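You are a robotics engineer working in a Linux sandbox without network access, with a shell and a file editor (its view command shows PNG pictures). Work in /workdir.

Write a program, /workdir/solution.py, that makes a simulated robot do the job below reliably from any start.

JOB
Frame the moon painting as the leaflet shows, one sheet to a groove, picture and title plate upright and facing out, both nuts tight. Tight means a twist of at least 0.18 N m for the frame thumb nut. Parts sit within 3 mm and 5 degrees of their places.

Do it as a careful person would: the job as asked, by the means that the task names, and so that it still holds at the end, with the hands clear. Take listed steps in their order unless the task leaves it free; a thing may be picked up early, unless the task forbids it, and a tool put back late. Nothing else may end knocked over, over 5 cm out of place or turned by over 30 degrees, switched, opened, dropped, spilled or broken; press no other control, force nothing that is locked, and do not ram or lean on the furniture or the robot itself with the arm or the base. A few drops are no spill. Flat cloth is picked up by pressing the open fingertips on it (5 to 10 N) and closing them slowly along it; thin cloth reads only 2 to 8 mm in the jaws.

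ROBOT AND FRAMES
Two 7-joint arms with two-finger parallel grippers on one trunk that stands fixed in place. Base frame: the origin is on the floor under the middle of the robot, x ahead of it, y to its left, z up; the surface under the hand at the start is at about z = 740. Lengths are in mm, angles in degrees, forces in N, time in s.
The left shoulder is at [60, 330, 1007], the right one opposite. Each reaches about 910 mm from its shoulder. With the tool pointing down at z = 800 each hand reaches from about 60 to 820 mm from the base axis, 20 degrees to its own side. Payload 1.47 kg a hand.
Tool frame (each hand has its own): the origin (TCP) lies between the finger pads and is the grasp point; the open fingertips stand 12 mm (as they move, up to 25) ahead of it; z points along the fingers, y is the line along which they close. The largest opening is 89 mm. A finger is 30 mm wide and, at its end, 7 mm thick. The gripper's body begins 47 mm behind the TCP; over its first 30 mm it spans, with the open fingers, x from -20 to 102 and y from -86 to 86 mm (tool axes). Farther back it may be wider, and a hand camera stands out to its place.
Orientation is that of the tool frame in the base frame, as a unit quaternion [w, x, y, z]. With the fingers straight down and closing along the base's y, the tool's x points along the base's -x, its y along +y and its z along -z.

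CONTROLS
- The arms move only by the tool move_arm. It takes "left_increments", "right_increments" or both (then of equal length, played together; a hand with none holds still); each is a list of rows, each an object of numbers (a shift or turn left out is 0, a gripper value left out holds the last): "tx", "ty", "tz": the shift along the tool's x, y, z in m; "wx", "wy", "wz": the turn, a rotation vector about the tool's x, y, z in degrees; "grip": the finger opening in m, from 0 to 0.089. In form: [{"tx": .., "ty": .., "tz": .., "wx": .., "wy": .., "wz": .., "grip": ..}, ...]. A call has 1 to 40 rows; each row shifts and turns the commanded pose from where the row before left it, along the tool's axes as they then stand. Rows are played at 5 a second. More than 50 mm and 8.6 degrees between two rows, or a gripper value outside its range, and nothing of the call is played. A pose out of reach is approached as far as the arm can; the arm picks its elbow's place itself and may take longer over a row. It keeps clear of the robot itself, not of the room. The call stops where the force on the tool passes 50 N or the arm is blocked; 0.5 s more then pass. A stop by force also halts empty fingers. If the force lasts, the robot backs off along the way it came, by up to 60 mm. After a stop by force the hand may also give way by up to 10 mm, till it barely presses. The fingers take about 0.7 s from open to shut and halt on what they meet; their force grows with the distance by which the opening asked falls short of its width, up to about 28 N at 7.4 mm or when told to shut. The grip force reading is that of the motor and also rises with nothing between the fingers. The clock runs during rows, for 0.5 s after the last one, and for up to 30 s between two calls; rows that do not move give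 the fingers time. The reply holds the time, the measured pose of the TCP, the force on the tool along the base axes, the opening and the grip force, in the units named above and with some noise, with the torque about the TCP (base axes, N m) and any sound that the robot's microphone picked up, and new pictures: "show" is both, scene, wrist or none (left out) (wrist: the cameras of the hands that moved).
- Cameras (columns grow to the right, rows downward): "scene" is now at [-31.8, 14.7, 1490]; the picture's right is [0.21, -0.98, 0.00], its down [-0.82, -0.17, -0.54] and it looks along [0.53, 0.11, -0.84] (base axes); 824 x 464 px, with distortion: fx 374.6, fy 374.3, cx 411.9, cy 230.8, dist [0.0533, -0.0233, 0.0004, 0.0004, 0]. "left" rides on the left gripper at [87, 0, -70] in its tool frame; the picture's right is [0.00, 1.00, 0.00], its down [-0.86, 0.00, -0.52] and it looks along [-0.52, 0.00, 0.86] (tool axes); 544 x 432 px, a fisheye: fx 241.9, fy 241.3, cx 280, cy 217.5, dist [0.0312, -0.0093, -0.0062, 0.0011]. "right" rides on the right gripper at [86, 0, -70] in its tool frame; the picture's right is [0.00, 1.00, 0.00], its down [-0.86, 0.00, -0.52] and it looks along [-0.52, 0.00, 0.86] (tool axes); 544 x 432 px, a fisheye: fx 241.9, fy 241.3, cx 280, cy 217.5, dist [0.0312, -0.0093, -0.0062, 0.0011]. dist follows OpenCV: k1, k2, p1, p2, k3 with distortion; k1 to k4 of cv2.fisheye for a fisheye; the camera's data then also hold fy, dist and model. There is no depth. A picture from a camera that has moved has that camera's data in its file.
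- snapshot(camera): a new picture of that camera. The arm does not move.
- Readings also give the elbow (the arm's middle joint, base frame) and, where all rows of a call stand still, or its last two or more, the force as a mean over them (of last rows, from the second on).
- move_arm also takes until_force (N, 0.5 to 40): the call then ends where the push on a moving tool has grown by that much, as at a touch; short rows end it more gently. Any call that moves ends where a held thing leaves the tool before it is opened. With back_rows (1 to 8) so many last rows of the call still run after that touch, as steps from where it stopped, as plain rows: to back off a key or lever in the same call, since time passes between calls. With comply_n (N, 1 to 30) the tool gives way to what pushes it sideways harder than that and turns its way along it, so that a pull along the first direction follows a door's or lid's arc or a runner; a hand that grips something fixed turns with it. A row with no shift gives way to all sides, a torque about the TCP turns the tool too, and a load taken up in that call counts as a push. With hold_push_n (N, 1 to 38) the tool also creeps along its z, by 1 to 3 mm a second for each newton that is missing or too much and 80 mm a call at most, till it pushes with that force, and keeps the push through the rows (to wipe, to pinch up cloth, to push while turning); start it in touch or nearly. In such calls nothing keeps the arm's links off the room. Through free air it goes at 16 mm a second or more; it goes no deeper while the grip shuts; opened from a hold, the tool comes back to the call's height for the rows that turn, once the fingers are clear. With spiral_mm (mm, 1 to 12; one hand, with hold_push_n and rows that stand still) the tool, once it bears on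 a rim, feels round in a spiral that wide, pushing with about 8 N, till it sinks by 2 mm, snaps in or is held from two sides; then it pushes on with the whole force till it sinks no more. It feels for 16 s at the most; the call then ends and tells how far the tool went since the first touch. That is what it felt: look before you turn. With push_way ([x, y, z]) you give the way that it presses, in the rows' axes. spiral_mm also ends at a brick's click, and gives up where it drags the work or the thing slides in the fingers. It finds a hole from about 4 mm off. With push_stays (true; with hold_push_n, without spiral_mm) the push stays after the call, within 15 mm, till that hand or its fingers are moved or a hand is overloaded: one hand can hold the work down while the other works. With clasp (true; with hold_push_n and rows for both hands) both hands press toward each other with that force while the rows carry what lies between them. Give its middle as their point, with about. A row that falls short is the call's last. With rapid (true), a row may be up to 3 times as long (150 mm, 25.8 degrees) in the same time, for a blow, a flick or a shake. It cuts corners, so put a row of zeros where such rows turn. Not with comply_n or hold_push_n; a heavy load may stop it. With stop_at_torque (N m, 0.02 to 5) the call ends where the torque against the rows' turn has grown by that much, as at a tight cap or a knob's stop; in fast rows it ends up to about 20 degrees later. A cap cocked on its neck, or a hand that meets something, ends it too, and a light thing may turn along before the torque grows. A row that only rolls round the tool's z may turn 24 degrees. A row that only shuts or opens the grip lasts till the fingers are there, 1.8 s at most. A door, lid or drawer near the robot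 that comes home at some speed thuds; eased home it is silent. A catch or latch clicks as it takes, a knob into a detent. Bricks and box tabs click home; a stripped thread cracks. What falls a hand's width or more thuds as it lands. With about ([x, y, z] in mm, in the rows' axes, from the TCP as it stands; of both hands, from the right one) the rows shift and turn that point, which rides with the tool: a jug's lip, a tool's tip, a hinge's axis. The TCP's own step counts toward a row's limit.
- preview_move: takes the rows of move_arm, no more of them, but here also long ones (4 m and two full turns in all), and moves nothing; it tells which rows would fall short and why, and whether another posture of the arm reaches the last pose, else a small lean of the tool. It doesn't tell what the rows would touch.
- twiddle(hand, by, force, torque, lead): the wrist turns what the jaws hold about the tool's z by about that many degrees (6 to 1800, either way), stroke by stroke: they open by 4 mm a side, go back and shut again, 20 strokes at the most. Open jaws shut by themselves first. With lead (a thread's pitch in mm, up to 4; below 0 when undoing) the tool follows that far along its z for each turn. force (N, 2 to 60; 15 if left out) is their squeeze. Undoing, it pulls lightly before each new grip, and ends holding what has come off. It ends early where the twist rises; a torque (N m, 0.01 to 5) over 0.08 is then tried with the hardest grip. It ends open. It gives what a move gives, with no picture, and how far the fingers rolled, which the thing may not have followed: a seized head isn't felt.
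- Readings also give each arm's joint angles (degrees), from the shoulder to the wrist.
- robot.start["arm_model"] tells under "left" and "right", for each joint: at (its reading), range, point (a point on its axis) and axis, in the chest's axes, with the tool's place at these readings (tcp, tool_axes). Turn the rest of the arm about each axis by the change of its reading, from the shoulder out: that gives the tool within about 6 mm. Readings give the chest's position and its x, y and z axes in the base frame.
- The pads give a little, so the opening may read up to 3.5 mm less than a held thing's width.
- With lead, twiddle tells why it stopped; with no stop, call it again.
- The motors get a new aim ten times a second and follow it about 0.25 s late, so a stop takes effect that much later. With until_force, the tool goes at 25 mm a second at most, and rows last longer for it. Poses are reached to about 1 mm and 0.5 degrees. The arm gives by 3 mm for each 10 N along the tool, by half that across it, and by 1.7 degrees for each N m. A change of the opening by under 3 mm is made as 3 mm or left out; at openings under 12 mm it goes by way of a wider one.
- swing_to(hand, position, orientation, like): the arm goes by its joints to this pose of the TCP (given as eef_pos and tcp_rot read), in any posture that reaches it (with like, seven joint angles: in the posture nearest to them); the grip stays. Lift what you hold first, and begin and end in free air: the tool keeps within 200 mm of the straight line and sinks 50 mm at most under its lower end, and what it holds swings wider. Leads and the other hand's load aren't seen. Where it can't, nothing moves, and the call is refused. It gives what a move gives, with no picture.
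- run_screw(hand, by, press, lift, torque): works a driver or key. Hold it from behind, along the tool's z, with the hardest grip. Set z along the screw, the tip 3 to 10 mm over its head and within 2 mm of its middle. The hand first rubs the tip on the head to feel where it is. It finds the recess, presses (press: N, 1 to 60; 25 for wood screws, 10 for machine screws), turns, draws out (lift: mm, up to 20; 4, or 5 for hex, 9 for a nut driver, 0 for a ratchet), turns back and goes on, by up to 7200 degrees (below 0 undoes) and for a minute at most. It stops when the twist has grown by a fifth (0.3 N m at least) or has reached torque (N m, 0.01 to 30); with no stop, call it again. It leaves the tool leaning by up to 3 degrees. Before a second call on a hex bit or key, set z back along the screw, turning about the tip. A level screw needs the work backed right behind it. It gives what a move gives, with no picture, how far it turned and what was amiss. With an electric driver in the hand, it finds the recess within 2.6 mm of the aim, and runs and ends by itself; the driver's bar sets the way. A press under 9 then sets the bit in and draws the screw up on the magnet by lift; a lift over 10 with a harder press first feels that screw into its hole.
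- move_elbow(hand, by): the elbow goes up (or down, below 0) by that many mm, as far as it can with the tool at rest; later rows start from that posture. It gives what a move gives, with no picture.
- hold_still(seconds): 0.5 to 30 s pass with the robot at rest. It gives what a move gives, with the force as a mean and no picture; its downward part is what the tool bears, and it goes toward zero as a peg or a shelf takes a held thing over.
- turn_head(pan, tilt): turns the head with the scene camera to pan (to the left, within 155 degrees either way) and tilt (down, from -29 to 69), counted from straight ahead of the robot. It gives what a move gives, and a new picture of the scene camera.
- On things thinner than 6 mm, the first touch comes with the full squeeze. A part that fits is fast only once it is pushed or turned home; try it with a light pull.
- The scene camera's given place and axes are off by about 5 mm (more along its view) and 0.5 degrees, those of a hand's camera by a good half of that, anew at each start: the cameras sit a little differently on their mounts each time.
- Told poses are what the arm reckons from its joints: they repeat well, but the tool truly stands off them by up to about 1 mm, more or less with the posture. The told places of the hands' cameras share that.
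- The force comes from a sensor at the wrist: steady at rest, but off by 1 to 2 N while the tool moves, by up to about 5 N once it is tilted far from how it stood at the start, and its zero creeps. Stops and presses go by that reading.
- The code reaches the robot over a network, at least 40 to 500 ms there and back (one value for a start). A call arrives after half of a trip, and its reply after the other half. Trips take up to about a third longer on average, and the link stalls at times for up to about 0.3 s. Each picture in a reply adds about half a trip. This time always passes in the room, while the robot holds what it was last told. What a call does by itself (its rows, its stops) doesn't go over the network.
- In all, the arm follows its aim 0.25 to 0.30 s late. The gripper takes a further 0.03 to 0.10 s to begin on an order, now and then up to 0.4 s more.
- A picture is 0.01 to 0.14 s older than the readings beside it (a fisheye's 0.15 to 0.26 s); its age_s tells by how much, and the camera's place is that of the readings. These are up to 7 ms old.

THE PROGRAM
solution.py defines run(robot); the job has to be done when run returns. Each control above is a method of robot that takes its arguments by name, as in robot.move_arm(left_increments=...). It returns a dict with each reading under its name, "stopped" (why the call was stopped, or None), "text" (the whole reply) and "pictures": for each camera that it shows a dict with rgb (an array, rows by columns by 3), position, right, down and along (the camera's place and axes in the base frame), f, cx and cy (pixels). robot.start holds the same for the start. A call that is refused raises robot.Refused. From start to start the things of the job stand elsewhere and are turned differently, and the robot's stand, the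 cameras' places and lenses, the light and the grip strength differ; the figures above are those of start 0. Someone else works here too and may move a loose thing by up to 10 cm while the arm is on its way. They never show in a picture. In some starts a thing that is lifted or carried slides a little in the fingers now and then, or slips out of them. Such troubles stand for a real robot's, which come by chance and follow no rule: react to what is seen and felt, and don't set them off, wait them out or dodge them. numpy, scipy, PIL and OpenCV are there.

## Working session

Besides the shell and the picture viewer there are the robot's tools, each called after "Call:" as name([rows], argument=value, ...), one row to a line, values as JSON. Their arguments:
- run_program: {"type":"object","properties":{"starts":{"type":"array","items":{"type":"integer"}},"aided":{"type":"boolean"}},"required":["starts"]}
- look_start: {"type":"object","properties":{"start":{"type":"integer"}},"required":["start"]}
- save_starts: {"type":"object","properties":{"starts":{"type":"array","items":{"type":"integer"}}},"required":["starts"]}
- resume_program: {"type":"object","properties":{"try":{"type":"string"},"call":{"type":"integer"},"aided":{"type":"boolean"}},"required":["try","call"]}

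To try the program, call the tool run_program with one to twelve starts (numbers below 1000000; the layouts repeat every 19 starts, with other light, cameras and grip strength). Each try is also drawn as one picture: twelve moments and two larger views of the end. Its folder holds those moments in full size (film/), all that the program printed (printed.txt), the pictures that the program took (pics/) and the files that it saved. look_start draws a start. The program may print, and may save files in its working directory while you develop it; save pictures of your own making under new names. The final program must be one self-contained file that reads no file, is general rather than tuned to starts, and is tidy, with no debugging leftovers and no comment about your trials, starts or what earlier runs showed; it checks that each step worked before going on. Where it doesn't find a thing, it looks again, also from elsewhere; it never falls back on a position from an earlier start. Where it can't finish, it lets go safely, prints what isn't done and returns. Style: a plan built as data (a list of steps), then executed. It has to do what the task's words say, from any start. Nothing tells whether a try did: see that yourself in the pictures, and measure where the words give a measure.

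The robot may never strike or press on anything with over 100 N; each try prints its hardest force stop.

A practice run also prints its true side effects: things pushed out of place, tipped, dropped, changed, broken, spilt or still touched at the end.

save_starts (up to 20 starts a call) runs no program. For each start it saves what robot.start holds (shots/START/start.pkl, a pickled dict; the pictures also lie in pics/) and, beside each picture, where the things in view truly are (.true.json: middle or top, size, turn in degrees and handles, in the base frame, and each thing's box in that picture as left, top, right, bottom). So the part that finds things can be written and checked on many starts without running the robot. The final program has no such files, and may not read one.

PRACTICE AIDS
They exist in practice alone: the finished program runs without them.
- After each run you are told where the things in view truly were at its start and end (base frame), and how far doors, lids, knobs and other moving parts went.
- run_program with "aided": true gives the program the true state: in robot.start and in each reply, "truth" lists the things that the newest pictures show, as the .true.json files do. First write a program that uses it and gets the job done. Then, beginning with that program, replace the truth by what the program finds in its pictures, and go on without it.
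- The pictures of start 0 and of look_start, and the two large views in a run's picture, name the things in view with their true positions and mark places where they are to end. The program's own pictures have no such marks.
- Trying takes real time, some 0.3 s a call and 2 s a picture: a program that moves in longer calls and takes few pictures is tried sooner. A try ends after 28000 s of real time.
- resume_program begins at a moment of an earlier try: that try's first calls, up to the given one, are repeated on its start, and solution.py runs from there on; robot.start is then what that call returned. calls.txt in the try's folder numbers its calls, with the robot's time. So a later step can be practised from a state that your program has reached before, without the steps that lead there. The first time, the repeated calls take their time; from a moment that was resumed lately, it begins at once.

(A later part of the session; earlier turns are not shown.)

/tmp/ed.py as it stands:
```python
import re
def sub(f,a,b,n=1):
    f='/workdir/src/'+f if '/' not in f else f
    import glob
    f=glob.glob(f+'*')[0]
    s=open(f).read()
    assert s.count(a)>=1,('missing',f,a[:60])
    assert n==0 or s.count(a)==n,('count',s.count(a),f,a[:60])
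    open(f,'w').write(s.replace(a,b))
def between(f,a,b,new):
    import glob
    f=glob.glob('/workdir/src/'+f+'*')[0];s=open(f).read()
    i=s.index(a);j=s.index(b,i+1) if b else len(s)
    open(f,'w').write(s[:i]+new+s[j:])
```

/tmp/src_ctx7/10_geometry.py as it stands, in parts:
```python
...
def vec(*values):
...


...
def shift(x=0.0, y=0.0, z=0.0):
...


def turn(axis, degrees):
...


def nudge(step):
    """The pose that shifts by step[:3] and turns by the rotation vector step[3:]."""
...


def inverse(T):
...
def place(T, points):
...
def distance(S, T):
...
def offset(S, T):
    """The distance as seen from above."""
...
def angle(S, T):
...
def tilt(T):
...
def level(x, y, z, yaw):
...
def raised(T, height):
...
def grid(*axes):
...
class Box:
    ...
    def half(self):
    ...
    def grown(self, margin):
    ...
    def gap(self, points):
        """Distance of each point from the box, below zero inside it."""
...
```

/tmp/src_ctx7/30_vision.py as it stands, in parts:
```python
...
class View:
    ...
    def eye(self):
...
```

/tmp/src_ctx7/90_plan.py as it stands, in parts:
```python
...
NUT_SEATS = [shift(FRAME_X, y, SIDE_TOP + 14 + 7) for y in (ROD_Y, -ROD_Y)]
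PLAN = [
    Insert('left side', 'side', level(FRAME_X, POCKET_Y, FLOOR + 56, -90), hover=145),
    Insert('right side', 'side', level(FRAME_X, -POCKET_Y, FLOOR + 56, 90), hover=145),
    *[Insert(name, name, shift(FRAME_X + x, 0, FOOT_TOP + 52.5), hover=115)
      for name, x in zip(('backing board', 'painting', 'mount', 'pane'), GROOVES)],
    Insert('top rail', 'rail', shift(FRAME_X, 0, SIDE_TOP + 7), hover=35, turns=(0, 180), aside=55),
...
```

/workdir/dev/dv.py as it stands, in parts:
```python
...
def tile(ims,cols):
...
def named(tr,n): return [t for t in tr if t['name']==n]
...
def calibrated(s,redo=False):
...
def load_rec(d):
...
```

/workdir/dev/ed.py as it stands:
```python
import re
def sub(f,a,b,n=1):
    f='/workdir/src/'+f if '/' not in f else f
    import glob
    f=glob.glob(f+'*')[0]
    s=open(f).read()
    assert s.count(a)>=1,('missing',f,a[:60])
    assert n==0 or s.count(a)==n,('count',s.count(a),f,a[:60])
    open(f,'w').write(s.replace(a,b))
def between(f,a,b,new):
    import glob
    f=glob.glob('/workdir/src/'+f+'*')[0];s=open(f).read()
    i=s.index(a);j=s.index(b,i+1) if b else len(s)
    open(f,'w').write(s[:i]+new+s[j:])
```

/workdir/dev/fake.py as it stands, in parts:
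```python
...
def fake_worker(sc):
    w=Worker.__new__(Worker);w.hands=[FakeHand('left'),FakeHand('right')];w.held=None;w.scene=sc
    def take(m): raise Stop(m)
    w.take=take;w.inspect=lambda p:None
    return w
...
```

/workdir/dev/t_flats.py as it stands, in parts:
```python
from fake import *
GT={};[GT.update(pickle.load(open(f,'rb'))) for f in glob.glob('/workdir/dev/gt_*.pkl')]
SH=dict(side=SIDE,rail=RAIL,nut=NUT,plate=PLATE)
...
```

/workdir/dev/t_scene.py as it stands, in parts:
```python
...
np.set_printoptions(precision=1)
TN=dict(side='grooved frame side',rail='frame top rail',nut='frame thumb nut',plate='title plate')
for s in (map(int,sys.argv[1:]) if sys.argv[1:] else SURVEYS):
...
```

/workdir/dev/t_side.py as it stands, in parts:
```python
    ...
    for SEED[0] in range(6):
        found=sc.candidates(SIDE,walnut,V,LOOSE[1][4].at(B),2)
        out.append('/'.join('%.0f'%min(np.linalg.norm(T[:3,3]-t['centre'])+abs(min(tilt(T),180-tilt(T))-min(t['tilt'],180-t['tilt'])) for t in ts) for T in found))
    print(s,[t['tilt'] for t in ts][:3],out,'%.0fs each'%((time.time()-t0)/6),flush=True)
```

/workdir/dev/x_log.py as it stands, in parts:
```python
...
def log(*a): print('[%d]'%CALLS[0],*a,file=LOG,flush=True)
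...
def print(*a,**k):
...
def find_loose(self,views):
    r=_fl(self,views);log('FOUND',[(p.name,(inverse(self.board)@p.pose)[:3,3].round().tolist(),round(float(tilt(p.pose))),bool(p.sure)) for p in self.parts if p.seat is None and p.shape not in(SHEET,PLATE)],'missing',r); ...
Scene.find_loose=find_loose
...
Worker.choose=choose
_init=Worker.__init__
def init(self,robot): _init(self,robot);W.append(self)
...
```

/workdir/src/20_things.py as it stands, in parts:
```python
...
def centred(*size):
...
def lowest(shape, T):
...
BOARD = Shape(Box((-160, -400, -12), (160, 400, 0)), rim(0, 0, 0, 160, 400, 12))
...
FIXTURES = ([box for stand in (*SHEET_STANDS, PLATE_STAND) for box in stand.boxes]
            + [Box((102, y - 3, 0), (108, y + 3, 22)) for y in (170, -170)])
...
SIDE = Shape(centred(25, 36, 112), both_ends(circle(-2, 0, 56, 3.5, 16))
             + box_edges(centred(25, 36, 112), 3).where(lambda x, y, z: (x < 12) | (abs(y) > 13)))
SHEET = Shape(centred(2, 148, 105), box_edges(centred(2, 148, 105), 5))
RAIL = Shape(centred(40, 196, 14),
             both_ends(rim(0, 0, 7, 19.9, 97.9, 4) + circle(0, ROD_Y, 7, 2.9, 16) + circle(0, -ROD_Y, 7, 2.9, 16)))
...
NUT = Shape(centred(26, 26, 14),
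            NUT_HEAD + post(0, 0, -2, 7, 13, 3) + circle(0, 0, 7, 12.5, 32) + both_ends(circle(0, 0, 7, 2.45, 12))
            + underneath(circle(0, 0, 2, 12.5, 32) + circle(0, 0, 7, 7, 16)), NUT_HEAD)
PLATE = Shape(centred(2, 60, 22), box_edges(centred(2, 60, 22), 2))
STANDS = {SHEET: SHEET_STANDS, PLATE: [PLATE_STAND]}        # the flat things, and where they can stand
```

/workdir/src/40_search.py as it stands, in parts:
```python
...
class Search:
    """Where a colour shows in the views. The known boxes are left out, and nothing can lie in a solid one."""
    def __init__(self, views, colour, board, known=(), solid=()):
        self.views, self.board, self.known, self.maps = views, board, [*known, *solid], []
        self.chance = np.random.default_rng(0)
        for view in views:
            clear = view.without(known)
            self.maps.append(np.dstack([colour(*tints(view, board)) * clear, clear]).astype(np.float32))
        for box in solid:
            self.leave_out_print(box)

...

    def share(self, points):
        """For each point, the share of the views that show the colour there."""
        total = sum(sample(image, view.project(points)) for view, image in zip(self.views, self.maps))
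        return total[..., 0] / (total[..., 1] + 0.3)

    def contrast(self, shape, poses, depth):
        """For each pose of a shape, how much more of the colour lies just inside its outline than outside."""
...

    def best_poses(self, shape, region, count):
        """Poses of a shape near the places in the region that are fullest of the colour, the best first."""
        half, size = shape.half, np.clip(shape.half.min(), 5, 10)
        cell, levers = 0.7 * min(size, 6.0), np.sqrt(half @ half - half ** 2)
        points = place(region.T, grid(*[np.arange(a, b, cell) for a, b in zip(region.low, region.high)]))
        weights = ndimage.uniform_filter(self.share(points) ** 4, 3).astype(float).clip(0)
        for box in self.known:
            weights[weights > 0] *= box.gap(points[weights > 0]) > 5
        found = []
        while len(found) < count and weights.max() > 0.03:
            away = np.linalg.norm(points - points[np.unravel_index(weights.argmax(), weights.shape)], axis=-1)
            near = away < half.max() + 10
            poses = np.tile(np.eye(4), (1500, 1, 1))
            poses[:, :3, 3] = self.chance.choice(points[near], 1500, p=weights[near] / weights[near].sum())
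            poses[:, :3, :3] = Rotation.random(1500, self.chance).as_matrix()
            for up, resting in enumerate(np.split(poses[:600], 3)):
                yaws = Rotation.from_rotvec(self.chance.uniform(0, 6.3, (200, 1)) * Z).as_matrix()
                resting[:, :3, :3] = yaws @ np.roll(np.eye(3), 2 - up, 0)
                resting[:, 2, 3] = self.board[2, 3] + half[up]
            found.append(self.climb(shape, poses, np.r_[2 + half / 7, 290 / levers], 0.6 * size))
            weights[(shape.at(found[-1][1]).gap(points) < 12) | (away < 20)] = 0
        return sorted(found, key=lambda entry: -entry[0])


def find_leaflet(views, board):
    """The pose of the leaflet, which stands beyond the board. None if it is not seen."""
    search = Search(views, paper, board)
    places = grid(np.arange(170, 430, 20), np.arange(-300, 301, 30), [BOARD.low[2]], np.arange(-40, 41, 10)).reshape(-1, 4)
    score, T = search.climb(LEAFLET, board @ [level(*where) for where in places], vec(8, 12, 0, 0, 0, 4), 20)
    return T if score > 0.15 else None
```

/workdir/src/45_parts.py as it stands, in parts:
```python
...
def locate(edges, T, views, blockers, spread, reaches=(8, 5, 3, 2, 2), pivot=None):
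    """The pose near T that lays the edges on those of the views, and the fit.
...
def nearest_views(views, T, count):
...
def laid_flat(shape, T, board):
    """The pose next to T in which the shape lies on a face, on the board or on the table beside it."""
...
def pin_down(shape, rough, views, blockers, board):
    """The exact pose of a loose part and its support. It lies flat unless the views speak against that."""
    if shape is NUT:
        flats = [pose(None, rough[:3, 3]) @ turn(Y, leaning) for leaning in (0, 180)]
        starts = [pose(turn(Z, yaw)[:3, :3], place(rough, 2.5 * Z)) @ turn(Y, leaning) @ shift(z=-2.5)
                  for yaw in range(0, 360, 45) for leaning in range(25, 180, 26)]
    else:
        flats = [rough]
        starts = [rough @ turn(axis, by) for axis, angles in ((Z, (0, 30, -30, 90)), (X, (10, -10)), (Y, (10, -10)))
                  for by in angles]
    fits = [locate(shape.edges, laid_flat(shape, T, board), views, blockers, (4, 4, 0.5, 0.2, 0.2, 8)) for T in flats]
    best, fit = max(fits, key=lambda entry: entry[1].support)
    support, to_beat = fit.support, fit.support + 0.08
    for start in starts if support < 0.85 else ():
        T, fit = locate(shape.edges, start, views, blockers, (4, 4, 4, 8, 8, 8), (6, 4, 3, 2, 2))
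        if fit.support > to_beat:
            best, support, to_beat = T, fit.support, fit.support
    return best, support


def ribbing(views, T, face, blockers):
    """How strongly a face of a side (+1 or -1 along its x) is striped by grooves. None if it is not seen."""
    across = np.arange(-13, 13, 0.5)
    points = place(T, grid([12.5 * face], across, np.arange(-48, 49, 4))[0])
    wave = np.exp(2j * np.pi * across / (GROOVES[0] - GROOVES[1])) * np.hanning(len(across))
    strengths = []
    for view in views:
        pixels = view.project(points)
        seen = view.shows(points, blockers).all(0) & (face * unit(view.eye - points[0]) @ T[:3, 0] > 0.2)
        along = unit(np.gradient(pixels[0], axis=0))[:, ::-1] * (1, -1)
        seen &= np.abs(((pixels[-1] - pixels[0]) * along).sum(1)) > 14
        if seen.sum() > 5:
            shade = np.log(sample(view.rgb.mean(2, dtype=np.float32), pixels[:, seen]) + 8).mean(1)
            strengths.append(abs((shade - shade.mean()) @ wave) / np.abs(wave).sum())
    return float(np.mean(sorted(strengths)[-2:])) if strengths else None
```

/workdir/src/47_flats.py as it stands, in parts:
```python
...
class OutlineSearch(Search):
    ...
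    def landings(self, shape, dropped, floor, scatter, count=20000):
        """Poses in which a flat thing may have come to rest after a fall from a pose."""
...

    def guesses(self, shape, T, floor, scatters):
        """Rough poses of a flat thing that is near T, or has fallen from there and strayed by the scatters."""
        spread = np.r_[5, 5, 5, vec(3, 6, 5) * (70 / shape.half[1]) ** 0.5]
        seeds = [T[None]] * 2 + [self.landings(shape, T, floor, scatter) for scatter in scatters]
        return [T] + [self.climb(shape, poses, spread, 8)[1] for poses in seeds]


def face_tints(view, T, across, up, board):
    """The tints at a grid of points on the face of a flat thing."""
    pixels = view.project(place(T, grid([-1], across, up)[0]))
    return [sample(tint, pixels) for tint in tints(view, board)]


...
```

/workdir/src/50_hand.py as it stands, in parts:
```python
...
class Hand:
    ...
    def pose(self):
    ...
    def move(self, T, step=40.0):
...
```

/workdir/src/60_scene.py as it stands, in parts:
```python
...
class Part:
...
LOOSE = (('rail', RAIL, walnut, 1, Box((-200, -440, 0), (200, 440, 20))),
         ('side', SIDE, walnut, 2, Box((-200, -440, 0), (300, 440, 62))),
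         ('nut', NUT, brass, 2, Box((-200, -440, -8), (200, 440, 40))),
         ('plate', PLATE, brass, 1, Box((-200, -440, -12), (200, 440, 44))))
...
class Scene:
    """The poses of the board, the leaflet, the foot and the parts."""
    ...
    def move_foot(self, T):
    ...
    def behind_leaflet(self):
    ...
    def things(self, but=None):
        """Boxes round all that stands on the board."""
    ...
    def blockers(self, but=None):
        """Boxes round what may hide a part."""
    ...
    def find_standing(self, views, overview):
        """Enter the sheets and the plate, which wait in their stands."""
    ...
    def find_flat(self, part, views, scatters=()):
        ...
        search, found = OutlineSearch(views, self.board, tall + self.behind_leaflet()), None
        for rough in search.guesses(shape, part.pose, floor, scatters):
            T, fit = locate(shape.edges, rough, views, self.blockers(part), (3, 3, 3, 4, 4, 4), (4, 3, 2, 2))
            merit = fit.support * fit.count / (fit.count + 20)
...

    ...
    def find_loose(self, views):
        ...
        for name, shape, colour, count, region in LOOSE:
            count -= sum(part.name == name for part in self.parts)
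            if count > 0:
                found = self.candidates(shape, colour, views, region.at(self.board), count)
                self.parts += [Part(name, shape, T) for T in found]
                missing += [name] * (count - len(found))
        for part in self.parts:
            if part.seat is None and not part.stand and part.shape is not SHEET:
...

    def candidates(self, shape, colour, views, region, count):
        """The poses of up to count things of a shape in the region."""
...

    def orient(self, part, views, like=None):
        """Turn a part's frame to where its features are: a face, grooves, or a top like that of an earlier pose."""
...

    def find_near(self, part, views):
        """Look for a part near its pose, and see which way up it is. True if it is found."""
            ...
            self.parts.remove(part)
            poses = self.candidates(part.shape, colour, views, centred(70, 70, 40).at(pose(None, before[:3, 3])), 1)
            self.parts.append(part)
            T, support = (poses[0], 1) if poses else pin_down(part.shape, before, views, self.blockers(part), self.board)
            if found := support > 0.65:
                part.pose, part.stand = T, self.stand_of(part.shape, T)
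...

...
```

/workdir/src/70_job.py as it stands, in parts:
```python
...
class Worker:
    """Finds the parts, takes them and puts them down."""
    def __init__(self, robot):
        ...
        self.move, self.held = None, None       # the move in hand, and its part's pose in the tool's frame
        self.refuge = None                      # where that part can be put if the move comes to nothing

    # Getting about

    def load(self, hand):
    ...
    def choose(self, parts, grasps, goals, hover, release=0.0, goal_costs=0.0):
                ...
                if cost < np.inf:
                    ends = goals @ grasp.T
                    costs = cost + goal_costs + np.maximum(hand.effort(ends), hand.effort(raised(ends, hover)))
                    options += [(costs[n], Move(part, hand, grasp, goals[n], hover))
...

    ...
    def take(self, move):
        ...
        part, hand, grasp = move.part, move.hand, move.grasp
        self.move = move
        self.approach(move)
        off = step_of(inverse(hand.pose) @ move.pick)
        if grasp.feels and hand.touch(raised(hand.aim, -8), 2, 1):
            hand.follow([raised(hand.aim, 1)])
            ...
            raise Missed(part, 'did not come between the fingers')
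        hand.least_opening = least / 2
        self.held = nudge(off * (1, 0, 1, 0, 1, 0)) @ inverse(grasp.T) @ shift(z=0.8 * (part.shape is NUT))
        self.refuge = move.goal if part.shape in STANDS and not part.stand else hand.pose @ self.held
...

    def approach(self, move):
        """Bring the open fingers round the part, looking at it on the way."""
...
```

```bash
cd /workdir/dev && cat > /tmp/e1.py <<'E'
exec(open('/workdir/dev/ed.py').read())
between('40',"        for box in solid:\n","    def share","\n")
between('40',"            near = away < half.max() + 10","            found.append","""            near = away < half.max() + 10
            poses = self.resting_poses(shape, self.chance.choice(points[near], 6000, p=weights[near] / weights[near].sum()))
""")
sub('40',"    def best_poses(",'''    def resting_poses(self, shape, places):
        """Poses in which a shape may rest at the places: most on a face or an edge, on the board or the table."""
        count, chance = len(places), self.chance
        angles = np.c_[chance.uniform(0, 360, count), chance.uniform(-30, 90, count).clip(0), 90 * chance.integers(0, 2, count)]
        angles[::4, 1] = 90
        poses = np.tile(np.eye(4), (count, 1, 1))
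        poses[:, :3, :3] = Rotation.from_euler('ZYZ', angles, degrees=True).as_matrix()
        poses[::10, :3, :3] = Rotation.from_euler('ZX', angles[::10, :1] * (1, 0) + (0, 90), degrees=True).as_matrix()
        poses[:, 2, 3] = self.board[2, 3] - lowest(shape, poses) + BOARD.low[2] * chance.integers(0, 2, count)
        poses[:, :2, 3] = places[:, :2]
        poses[::5, :3, :3], poses[::5, :3, 3] = Rotation.random(len(poses[::5]), chance).as_matrix(), places[::5]
        return poses

    def best_poses(''')
s=open('/workdir/src/40_search.py').read()
s=s.replace("        poses[::10, :3, :3] = Rotation.from_euler('ZX', angles[::10, :1] * (1, 0) + (0, 90), degrees=True).as_matrix()\n","")
open('/workdir/src/40_search.py','w').write(s)
E
python3 /tmp/e1.py
run2(){ python3 t_side.py 19 21 26 27 > /tmp/o1 2>&1 & python3 t_side.py 35 030_start38 030_start40 030_start46 030_start54 > /tmp/o2 2>&1; wait; cat /tmp/o1 /tmp/o2; }
run2
```

```text
19 [49, 45] ['3/2', '2', '2', '2', '2', '2/2'] 12s each
21 [46, 0] ['2/5', '2/2', '2/2', '2/2', '2/2', '2/2'] 11s each
26 [54, 0] ['2/2', '2/2', '2', '2/2', '2/2', '2'] 12s each
27 [0, 84] ['1/3', '1/3', '1/3', '1/3', '1/3', '1/3'] 12s each
35 [90, 0] ['1/1', '1/1', '1/1', '1/1', '1/1', '1/1'] 14s each
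030_start38 [49, 45] ['1', '1', '1', '2/1', '1', '2/1'] 11s each
030_start40 [46, 0] ['0/2', '0/2', '0/2', '0/2', '0/2', '0/2'] 11s each
030_start46 [0, 84] ['0/2', '0/3', '0/2', '0/3', '0/3', '0/3'] 12s each
030_start54 [90, 0] ['1/1', '1', '1', '1/1', '1/1', '1/1'] 8s each
```

```bash
cd /workdir/dev && cat > /tmp/a.py <<'E'
import sys;sys.path.insert(0,'/workdir/dev')
from dv import *
np.set_printoptions(precision=0)
rp=Search.resting_poses
def resting_poses(self,shape,places):
    P=rp(self,shape,places);self.last=(inverse(self.board)@pose(None,places.mean(0)))[:3,3];LOG.append(self.last);return P
Search.resting_poses=resting_poses
cl=Search.climb
def climb(self,*a):
    r=cl(self,*a);OUT.append(r);return r
Search.climb=climb
LOG=[];OUT=[]
for s,seed in ((19,1),(26,2)):
    c=calibrated(s);V,B,tr=c['V'],c['B'],c['tr']
    sc=Scene(B);sc.move_foot(c['F']);sc.leaflet=find_leaflet([c['scene']]+V,B);sc.find_standing(V,c['scene'])
    sc.parts+=[Part('rail',RAIL,T) for T in sc.candidates(RAIL,walnut,V,LOOSE[0][4].at(B),1)]
    print(s,[((inverse(B)@pose(None,t['centre']))[:3,3],t['tilt']) for t in named(tr,'grooved frame side')])
    S=Search(V,walnut,B,[b.grown(2) for b in sc.things()],sc.behind_leaflet());S.chance=np.random.default_rng(seed);LOG.clear();OUT.clear()
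    S.best_poses(SIDE,LOOSE[1][4].at(B),6)
    for at,(con,rough) in zip(LOG,OUT):
        T,sup=pin_down(SIDE,rough,nearest_views(V,rough,6),sc.blockers(),B)
        print('  ',at,'%.2f'%con,(inverse(B)@rough)[:3,3],'z',np.round(rough[2,:3],2).tolist(),'->',(inverse(B)@T)[:3,3],'t%.0f sup %.2f con %.2f'%(tilt(T),sup,S.contrast(SIDE,T[None],2.5)[0]))
E
python3 /tmp/a.py
```

```text
19 [(array([202., -39.,  40.]), 49), (array([ 202., -178.,   38.]), 45)]
   [187. -39.  27.] 0.43 [201. -39.  39.] z [-0.09, 0.73, 0.68] -> [203. -39.  39.] t49 sup 0.91 con 0.42
   [220. -68.  33.] 0.40 [199. -39.  42.] z [0.15, 0.66, 0.73] -> [203. -39.  39.] t49 sup 0.91 con 0.42
   [221. -90.  38.] 0.34 [200. -42.  41.] z [-0.22, -0.7, 0.68] -> [203. -39.  39.] t49 sup 0.89 con 0.42
   [ 219. -106.   40.] 0.43 [201. -40.  40.] z [-0.13, 0.76, 0.64] -> [203. -39.  39.] t49 sup 0.90 con 0.41
   [219. -95.  42.] 0.29 [206. -38.  31.] z [-0.69, 0.04, 0.72] -> [203. -39.  39.] t49 sup 0.89 con 0.41
   [230.  46.  33.] 0.20 [189.  -6.  47.] z [-0.68, -0.11, 0.72] -> [189.  -5.  44.] t0 sup 0.24 con -0.03
26 [(array([ 206., -115.,   34.]), 54), (array([-142.,  -16.,   57.]), 0)]
   [ 207. -114.   33.] 0.34 [ 234. -134.   56.] z [-0.87, -0.5, -0.04] -> [ 236. -133.   47.] t91 sup 0.50 con 0.27
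   [ 196. -117.   25.] 0.34 [ 189. -113.   52.] z [-0.43, 0.01, 0.9] -> [ 195. -111.   49.] t34 sup 0.50 con 0.23
   [-154.  -12.   30.] 0.63 [-142.  -15.   61.] z [-0.02, 0.01, 1.0] -> [-143.  -15.   56.] t0 sup 0.83 con 0.58
   [ 220. -116.   25.] 0.29 [ 202. -120.   35.] z [0.53, -0.46, 0.71] -> [ 204. -120.   34.] t48 sup 0.49 con 0.20
   [228. -97.  25.] 0.27 [ 199. -146.   33.] z [0.44, 0.73, 0.51] -> [ 202. -148.    6.] t90 sup 0.35 con 0.08
   [231. -74.  27.] 0.27 [ 206. -106.   35.] z [-0.0, 0.75, 0.66] -> [ 209. -106.   31.] t53 sup 0.72 con 0.21
```

```bash
cd /workdir/dev && cat > /tmp/e1.py <<'E'
exec(open('/workdir/dev/ed.py').read())
between('40',"    def best_poses(","def find_leaflet",'''    def rough_poses(self, shape, region):
        """Poses of a shape, each with its contrast, from the places in the region that are fullest of the colour."""
        half, size = shape.half, np.clip(shape.half.min(), 5, 10)
        cell, levers = 0.7 * min(size, 6.0), np.sqrt(half @ half - half ** 2)
        points = place(region.T, grid(*[np.arange(a, b, cell) for a, b in zip(region.low, region.high)]))
        weights = ndimage.uniform_filter(self.share(points) ** 4, 3).astype(float).clip(0)
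        points, weights = points[weights > 0.003], weights[weights > 0.003]
        for box in self.known:
            weights *= box.gap(points) > 5
        while weights.max(initial=0) > 0.03:
            away = np.linalg.norm(points - points[weights.argmax()], axis=1)
            near = weights * (away < half.max() + 10)
            poses = self.resting_poses(shape, self.chance.choice(points, 3000, p=near / near.sum()))
            contrast, T = self.climb(shape, poses, np.r_[2 + half / 7, 290 / levers], 0.6 * size)
            yield contrast, T
            weights[(shape.at(T).gap(points) < 12) | (away < 20)] = 0
            weights[near > 0] *= 0.5


''')
between('60',"    def candidates(","    def orient(",'''    def find_coloured(self, name, shape, colour, views, region):
        """A part in the region that has the shape and the colour, and is not yet entered. None if there is none."""
        known = [box.grown(2) for box in self.things()]
        if colour is brass:
            del known[:len(FIXTURES) + 1]       # the stands and the foot are not of that colour, and may bear the part
        search, best, found = Search(views, colour, self.board, known, self.behind_leaflet()), 0.95, None
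        for contrast, rough in itertools.islice(search.rough_poses(shape, region), 8):
            if contrast > 0.2:
                T, support = pin_down(shape, rough, nearest_views(views, rough, 6), self.blockers(), self.board)
                merit = support + search.contrast(shape, T[None], 2.5)[0]
                if merit > best:
                    best, found = merit, Part(name, shape, T)
                if merit > 1.2 and support > 0.75:
                    break
        return found

''')
sub('60','''            count -= sum(part.name == name for part in self.parts)
            if count > 0:
                found = self.candidates(shape, colour, views, region.at(self.board), count)
                self.parts += [Part(name, shape, T) for T in found]
                missing += [name] * (count - len(found))
''','''            for _ in range(count - sum(part.name == name for part in self.parts)):
                found = self.find_coloured(name, shape, colour, views, region.at(self.board))
                if found is None:
                    missing.append(name)
                    break
                self.parts.append(found)
''')
sub('60','''            poses = self.candidates(part.shape, colour, views, centred(70, 70, 40).at(pose(None, before[:3, 3])), 1)
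            self.parts.append(part)
            T, support = (poses[0], 1) if poses else pin_down(part.shape, before, views, self.blockers(part), self.board)
''','''            seen = self.find_coloured(part.name, part.shape, colour, views, centred(70, 70, 40).at(shift(*before[:3, 3])))
            T, support = (seen.pose, 1) if seen else pin_down(part.shape, before, views, self.blockers(), self.board)
            self.parts.append(part)
''')
between('45',"        flats = [rough]","def ribbing",'''        flats, steps = [rough], np.random.default_rng(0).normal(0, (3, 3, 4, 6, 6, 12), (30, 6))
        starts = [rough @ turn(Z, 90 * (n % 3 == 1)) @ nudge(step * (n > 1)) for n, step in enumerate(steps)]
    fits = [locate(shape.edges, laid_flat(shape, T, board), views, blockers, (4, 4, 0.5, 0.2, 0.2, 8)) for T in flats]
    best, fit = max(fits, key=lambda entry: entry[1].support)
    support, to_beat = fit.support, fit.support + 0.08
    for start in starts:
        if to_beat > 0.88:
            break
        T, fit = locate(shape.edges, start, views, blockers, (4, 4, 4, 8, 8, 8), (6, 4, 3, 2, 2))
        if fit.support > to_beat:
            best, support, to_beat = T, fit.support, fit.support
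    return best, support


''')
s=open('t_side.py').read()
s=s.replace("sc.parts+=[Part('rail',RAIL,T) for T in sc.candidates(RAIL,walnut,V,LOOSE[0][4].at(B),1)]","sc.parts.append(sc.find_coloured('rail',RAIL,walnut,V,LOOSE[0][4].at(B)))")
s=s.replace("        found=sc.candidates(SIDE,walnut,V,LOOSE[1][4].at(B),2)\n","""        sc.parts=[p for p in sc.parts if p.shape is not SIDE]
        for _ in range(2):
            p=sc.find_coloured('side',SIDE,walnut,V,LOOSE[1][4].at(B));sc.parts+=[p]*bool(p)
        found=[p.pose for p in sc.parts if p.shape is SIDE]
""")
open('t_side.py','w').write(s)
E
python3 /tmp/e1.py
run2(){ python3 t_side.py 19 21 26 27 > /tmp/o1 2>&1 & python3 t_side.py 35 030_start38 030_start40 030_start46 030_start54 > /tmp/o2 2>&1; wait; cat /tmp/o1 /tmp/o2; }
run2
```

```text
19 [49, 45] ['2/3', '2/3', '2/3', '2/2', '2/3', '2/2'] 5s each
21 [46, 0] ['2/2', '2/2', '2/2', '2/2', '2/2', '2/2'] 7s each
26 [54, 0] ['2/2', '2/3', '3/2', '3/2', '2/2', '2/2'] 6s each
27 [0, 84] ['1/2', '1/3', '1/3', '1/3', '1/3', '1/2'] 27s each
35 [90, 0] ['1/1', '1/1', '1/1', '1/1', '1/1', '1/1'] 33s each
030_start38 [49, 45] ['1/1', '1/1', '1/1', '1/2', '1/1', '1/1'] 6s each
030_start40 [46, 0] ['0/2', '0/2', '0/1', '0/2', '0/4', '0/2'] 9s each
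030_start46 [0, 84] ['0/2', '0/2', '0/2', '0/3', '0/3', '0/2'] 21s each
030_start54 [90, 0] ['1/1', '1/1', '1/1', '1/1', '1/1', '1/1'] 21s each
```

```bash
cd /workdir/dev && cat > t_plate.py <<'E'
from dv import *
import time
np.set_printoptions(precision=1)
SH=dict(side=SIDE,rail=RAIL,nut=NUT,plate=PLATE)
def report(sc,V,name,tn,t0):
    p=[p for p in sc.parts if p.name==name and p.seat is None];ts=[t for v in V for t in v.truth if t['name']==tn]
    if not p: return 'NONE'
    p=p[0];t=min(ts,key=lambda t:np.linalg.norm(p.pose[:3,3]-t['centre']))
    return '%s err %s tilt %.0f/%d normal %.0f %.0fs'%((inverse(sc.board)@p.pose)[:3,3],p.pose[:3,3]-t['centre'],tilt(p.pose),t['tilt'],np.degrees(np.arccos(abs(p.pose[2,0]))),time.time()-t0)
for a in sys.argv[1:]:
    run,first=a.split(':');R=load_rec(run);B=R['board'];sc=Scene(B);sc.leaflet=R['leaflet'];t0=time.time()
    if run.startswith('031'):
        GT={};[GT.update(pickle.load(open(f,'rb'))) for f in glob.glob('/workdir/dev/gt_*.pkl')]
        s=int(run.split('start')[1]);aft=[r for r in R['rec'] if r['who']=='after'][0];V=R['V'][aft['views'][0]:][:12];sc.move_foot(R['foot'])
        sc.parts=[Part(n,SH.get(n,SHEET),T) for n,T in aft['parts'] if n!='plate']+[Part(n,SH.get(n,SHEET),T) for (q,n),T in GT.items() if q==s and n!='plate']
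    else:
        V=R['V'][int(first):int(first)+12];sc.move_foot(R['foot'])
        for n,sh,seat in [('side',SIDE,PLAN[0].seat),('side',SIDE,PLAN[1].seat),('rail',RAIL,PLAN[6].seat),('s',SHEET,PLAN[5].seat)]+[('nut',NUT,T) for T in NUT_SEATS]:
            p=Part(n,sh,sc.foot@seat);p.seat=seat;sc.parts.append(p)
    p=sc.find_coloured('plate',PLATE,brass,V,LOOSE[3][4].at(B));sc.parts+=[p]*bool(p)
    print(a,report(sc,V,'plate','title plate',t0),flush=True)
E
python3 t_plate.py 032_start38:144 032_start43:327 031_start0:0 031_start3:0 031_start9:0 > /tmp/o1 2>&1 & python3 t_plate.py 031_start19:0 031_start23:0 031_start25:0 031_start27:0 > /tmp/o2 2>&1; wait; cat /tmp/o1 /tmp/o2
cat > /tmp/a.py <<'E'
import sys;sys.path.insert(0,'/workdir/dev')
from dv import *
import time
np.set_printoptions(precision=1)
R=load_rec('032_start43');V=R['V'];B=R['board'];sc=Scene(B);sc.move_foot(R['foot']);sc.leaflet=R['leaflet']
for ns in ((193,194,195,196),(210,211,212,213)):
    views=[V[n] for n in ns];t=[t for t in V[194].truth if 'nut' in t['name'] and t['centre'][2]<800][0]
    p=Part('nut',NUT,B@level(-168,-15,1,0)@turn(Y,-73));sc.parts=[p];t0=time.time()
    print(sc.find_near(p,views),p.pose[:3,3]-t['centre'],(inverse(B)@p.pose)[:3,2].round(2),time.time()-t0)
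for r in R['rec']:
    if r['who']=='sight' and r['name']=='NUT' and r['views'][0]>190:
        T,fit=locate(NUT.edges,p.pose,[V[r['views'][0]]],[BOARD.at(B)],r['spread'],r['reaches']);print(r['views'],'%.2f %d old %.2f'%(fit.support,fit.count,r['support']),(T-p.pose)[:3,3],'%.1f'%angle(T,p.pose))
E
python3 /tmp/a.py
```

```text
032_start38:144 [-122.7 -143.    13.9] err [-0.6 -0.6 -2.5] tilt 11/11 normal 82 4s
032_start43:327 [-97.7 -97.4  11.1] err [-1.6 -0.6 -0.3] tilt 0/0 normal 90 2s
031_start0:0 [ -84.  -161.2    1.2] err [ 0.2  1.1 -0.1] tilt 90/90 normal 0 1s
031_start3:0 [-104.7 -189.6   11.8] err [ 1.4 -0.6  1.2] tilt 91/90 normal 1 2s
031_start9:0 [-117.7 -190.4   13.6] err [-0.6 -1.7 -1.7] tilt 16/11 normal 76 1s
031_start19:0 [-115.2 -189.6   15.1] err [ 2.5 -0.2 -1.6] tilt 3/8 normal 88 16s
031_start23:0 [-111.2 -200.4   23.9] err [ 0.2 -9.5  8.3] tilt 149/12 normal 78 4s
031_start25:0 [-112.3 -192.5   21.4] err [0.4 0.8 4.8] tilt 22/12 normal 77 5s
031_start27:0 [-104.7 -192.1   12. ] err [-1.4  1.6  1.1] tilt 92/90 normal 2 1s
True [-1.1 -0.4 -0. ] [-1.  0. -0.] 2.610898017883301
True [-0.9 -0.4 -0. ] [-1.  0. -0.] 2.778554677963257
[197] 1.00 28 old 0.00 [ 0.5  0.4 -0.1] 0.1
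[214] 0.93 28 old 0.00 [ 0.5  0.6 -0. ] 0.1
[259] 0.63 30 old 0.00 [ 1.   0.4 -0.1] 0.4
[276] 0.70 30 old 0.00 [ 0.5  0.4 -0.1] 0.4
[293] 0.79 90 old 0.64 [ 0.   0.1 -0.1] 0.2
[294] 0.65 90 old 0.45 [0.3 0.  0.2] 1.2
[311] 0.87 30 old 0.61 [-0.4 -0.  -0. ] 0.2
[312] 1.00 44 old 0.77 [-0.9 -0.5  0. ] 0.4
```

```bash
cd /workdir/dev && cat t_flats.py | cut -c1-220; python3 - <<'E'
from dv import *
R=load_rec('031_start23');print([(r['who'],r.get('name'),r['views']) for r in R['rec'] if r['who'] in('drop','after','close')]);print([p['why'] for p in R['pics']][12:])
E
```

```text
from fake import *
GT={};[GT.update(pickle.load(open(f,'rb'))) for f in glob.glob('/workdir/dev/gt_*.pkl')]
SH=dict(side=SIDE,rail=RAIL,nut=NUT,plate=PLATE)
for s in map(int,sys.argv[1:]):
    R=load_rec('/workdir/runs/031_start%d'%s);B=R['board'];aft=[r for r in R['rec'] if r['who']=='after'][0];V=R['V'][aft['views'][0]:]
    for r in R['rec']:
        if r['who']!='drop': continue
        sc=Scene(B);sc.move_foot(R['foot']);sc.leaflet=R['leaflet'];t0=time.time()
        for n,T in aft['parts']:
            if n=='side' or r['name']=='plate' and n!='plate': continue
            p=Part(n,SH.get(n,SHEET),T);p.stand=sc.stand_of(p.shape,T);sc.parts.append(p)
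        hide=[Part(n,SH.get(n,SHEET),T) for (q,n),T in GT.items() if q==s and n!=r['name']]+[Part(n,SIDE,T) for n,T in aft['parts'] if n=='side']
        sc.parts+=hide
        p=Part(r['name'],SH.get(r['name'],SHEET),r['T']);sc.lost=[p];miss=sc.find_lost(V);G=GT[s,r['name']]
        sc.orient_flat(p,nearest_views(V,p.pose,6));p.sure=True
        sc.parts=[q for q in sc.parts if q not in hide]
        print(s,p.name[:5],'MISSING' if miss else 'err %.1f'%distance(p.pose,G),'stand' if p.stand else '','face up %.1f'%-p.pose[2,0],'%.0fs'%(time.time()-t0),flush=True)
        if miss: continue
        w=fake_worker(sc);t0=time.time();ms,ok=chain(w,next(q for q in PLAN if q.title.endswith(p.name)))
        print('     ',ok,' | '.join(ms[:len(ms)-ok]),'%.0fs'%(time.time()-t0))
[('drop', 'backing board', [14]), ('drop', 'painting', [16]), ('after', '', [17])]
['take', 'take', 'take', 'take', 'take', 'look_round', 'look_round', 'look_round', 'look_round', 'look_round', 'look_round', 'look_round', 'look_round', 'look_round', 'look_round', 'look_round', 'look_round']
```

```bash
cd /workdir && cat > /tmp/e1.py <<'E'
exec(open('/workdir/dev/ed.py').read())
between('47',"    def guesses(","def face_tints",'''    def guesses(self, shape, likely, floor, scatters):
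        """Rough poses of a flat thing that is near a likely pose, or has fallen from the first by the scatters."""
        spread = np.r_[5, 5, 5, vec(3, 6, 5) * (70 / shape.half[1]) ** 0.5]
        seeds = [T[None] for T in likely] * 2 + [self.landings(shape, likely[0], floor, scatter) for scatter in scatters]
        return likely + [self.climb(shape, poses, spread, 8)[1] for poses in seeds]


''')
sub('60',"        for rough in search.guesses(shape, part.pose, floor, scatters):\n","""        stood = [raised(self.slots[stand], shape.high[2]) for stand in STANDS[shape] if offset(self.slots[stand], part.pose) < 40]
        for rough in search.guesses(shape, [part.pose, *stood], floor, scatters):
""")
sub('70',"""        self.refuge = None                      # where that part can be put if the move comes to nothing
""","""        self.refuge = None                      # where that part can be put if the move comes to nothing
        self.failures = []                      # the hands and their poses with which a part could not be taken
""")
sub('70',"""                    ends = goals @ grasp.T
""","""                    pick, ends = part.gripped_pose @ grasp.entry, goals @ grasp.T
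                    cost += sum(3 for other, T in self.failures if other is hand and distance(T, pick) < 15 and angle(T, pick) < 12)
""")
sub('70',"""        self.move = move
        self.approach(move)
""","""        self.move = move
        self.failures.append((hand, move.pick))
        self.approach(move)
""")
sub('70',"""        hand.least_opening = least / 2
""","""        self.failures.pop()
        hand.least_opening = least / 2
""")
s=open('dev/fake.py').read()
s=s.replace("w.held=None;","w.held=None;w.failures=[];")
open('dev/fake.py','w').write(s)
s=open('dev/x_log.py').read()
s=s.replace("if p.seat is None and p.shape not in(SHEET,PLATE)]","if p.seat is None and p.shape is not SHEET and not p.stand]")
s=s.replace("_init=Worker.__init__","""_fn=Scene.find_near
def find_near(self,part,views):
    r=_fn(self,part,views);ts=[t for v in views for t in v.truth if np.linalg.norm(part.pose[:3,3]-t['centre'])<20]
    t=ts and min(ts,key=lambda t:np.linalg.norm(part.pose[:3,3]-t['centre']))
    log('NEAR',part.name,bool(r),'v',[v.n for v in views],'at',(inverse(self.board)@part.pose)[:3,3],'tilt %.0f'%tilt(part.pose),t and 'err %s /%d'%(part.pose[:3,3]-t['centre'],t['tilt']));return r
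Scene.find_near=find_near
_init=Worker.__init__""")
open('dev/x_log.py','w').write(s)
E
python3 /tmp/e1.py && dev/build.sh dev/x_log.py && cd dev && python3 t_scene.py 23 24 > /tmp/o1 2>&1 & cd /workdir/dev; sleep 2; python3 t_flats.py 3 23 2>&1 | cut -c1-200; wait; cat /tmp/o1
```

```text
2212 solution.py
3 backi err 0.1  face up -1.0 9s
      True l w2 op23 c5.0 lean 40>0 sp236 roll -101>-107 to [60, 290, 56] t0 0s
3 paint err 5.0  face up 0.1 9s
      True r w2 op20 c1.2 lean 45>45 sp111 roll -80>-61 to [-40, -290, 78] t90 | r w2 op20 c0.9 lean 45>45 sp98 roll -48>-64 to [-40, -290, 56] t0 3s
3 plate err 0.8  face up 1.0 9s
      True l w60 op74 c0.0 lean 36>55 sp174 roll 47>51 to [-115, -190, 15] t0 1s
23 backi err 0.1  face up -1.0 10s
      True l w2 op28 c10.3 lean 40>0 sp58 roll 81>-99 to [60, 290, 56] t180 1s
23 paint err 0.5  face up -1.0 8s
      True r w2 op27 c7.5 lean 47>0 sp301 roll -42>-58 to [-40, -290, 56] t0 1s
23 4 L [ 3. -0. -1. -0.] [] r 1 t0/0 | s 0 t0/0 | s 2 t0/0 | n 2 t20/23? | n 1 t0/0 17s
24 5 L [ 5.  0. -1.  1.] [] r 2 t0/0 | s 3 t0/0 | s 1 t0/0 | n 1 t0/0 | n 2 t107/73? 34s
```

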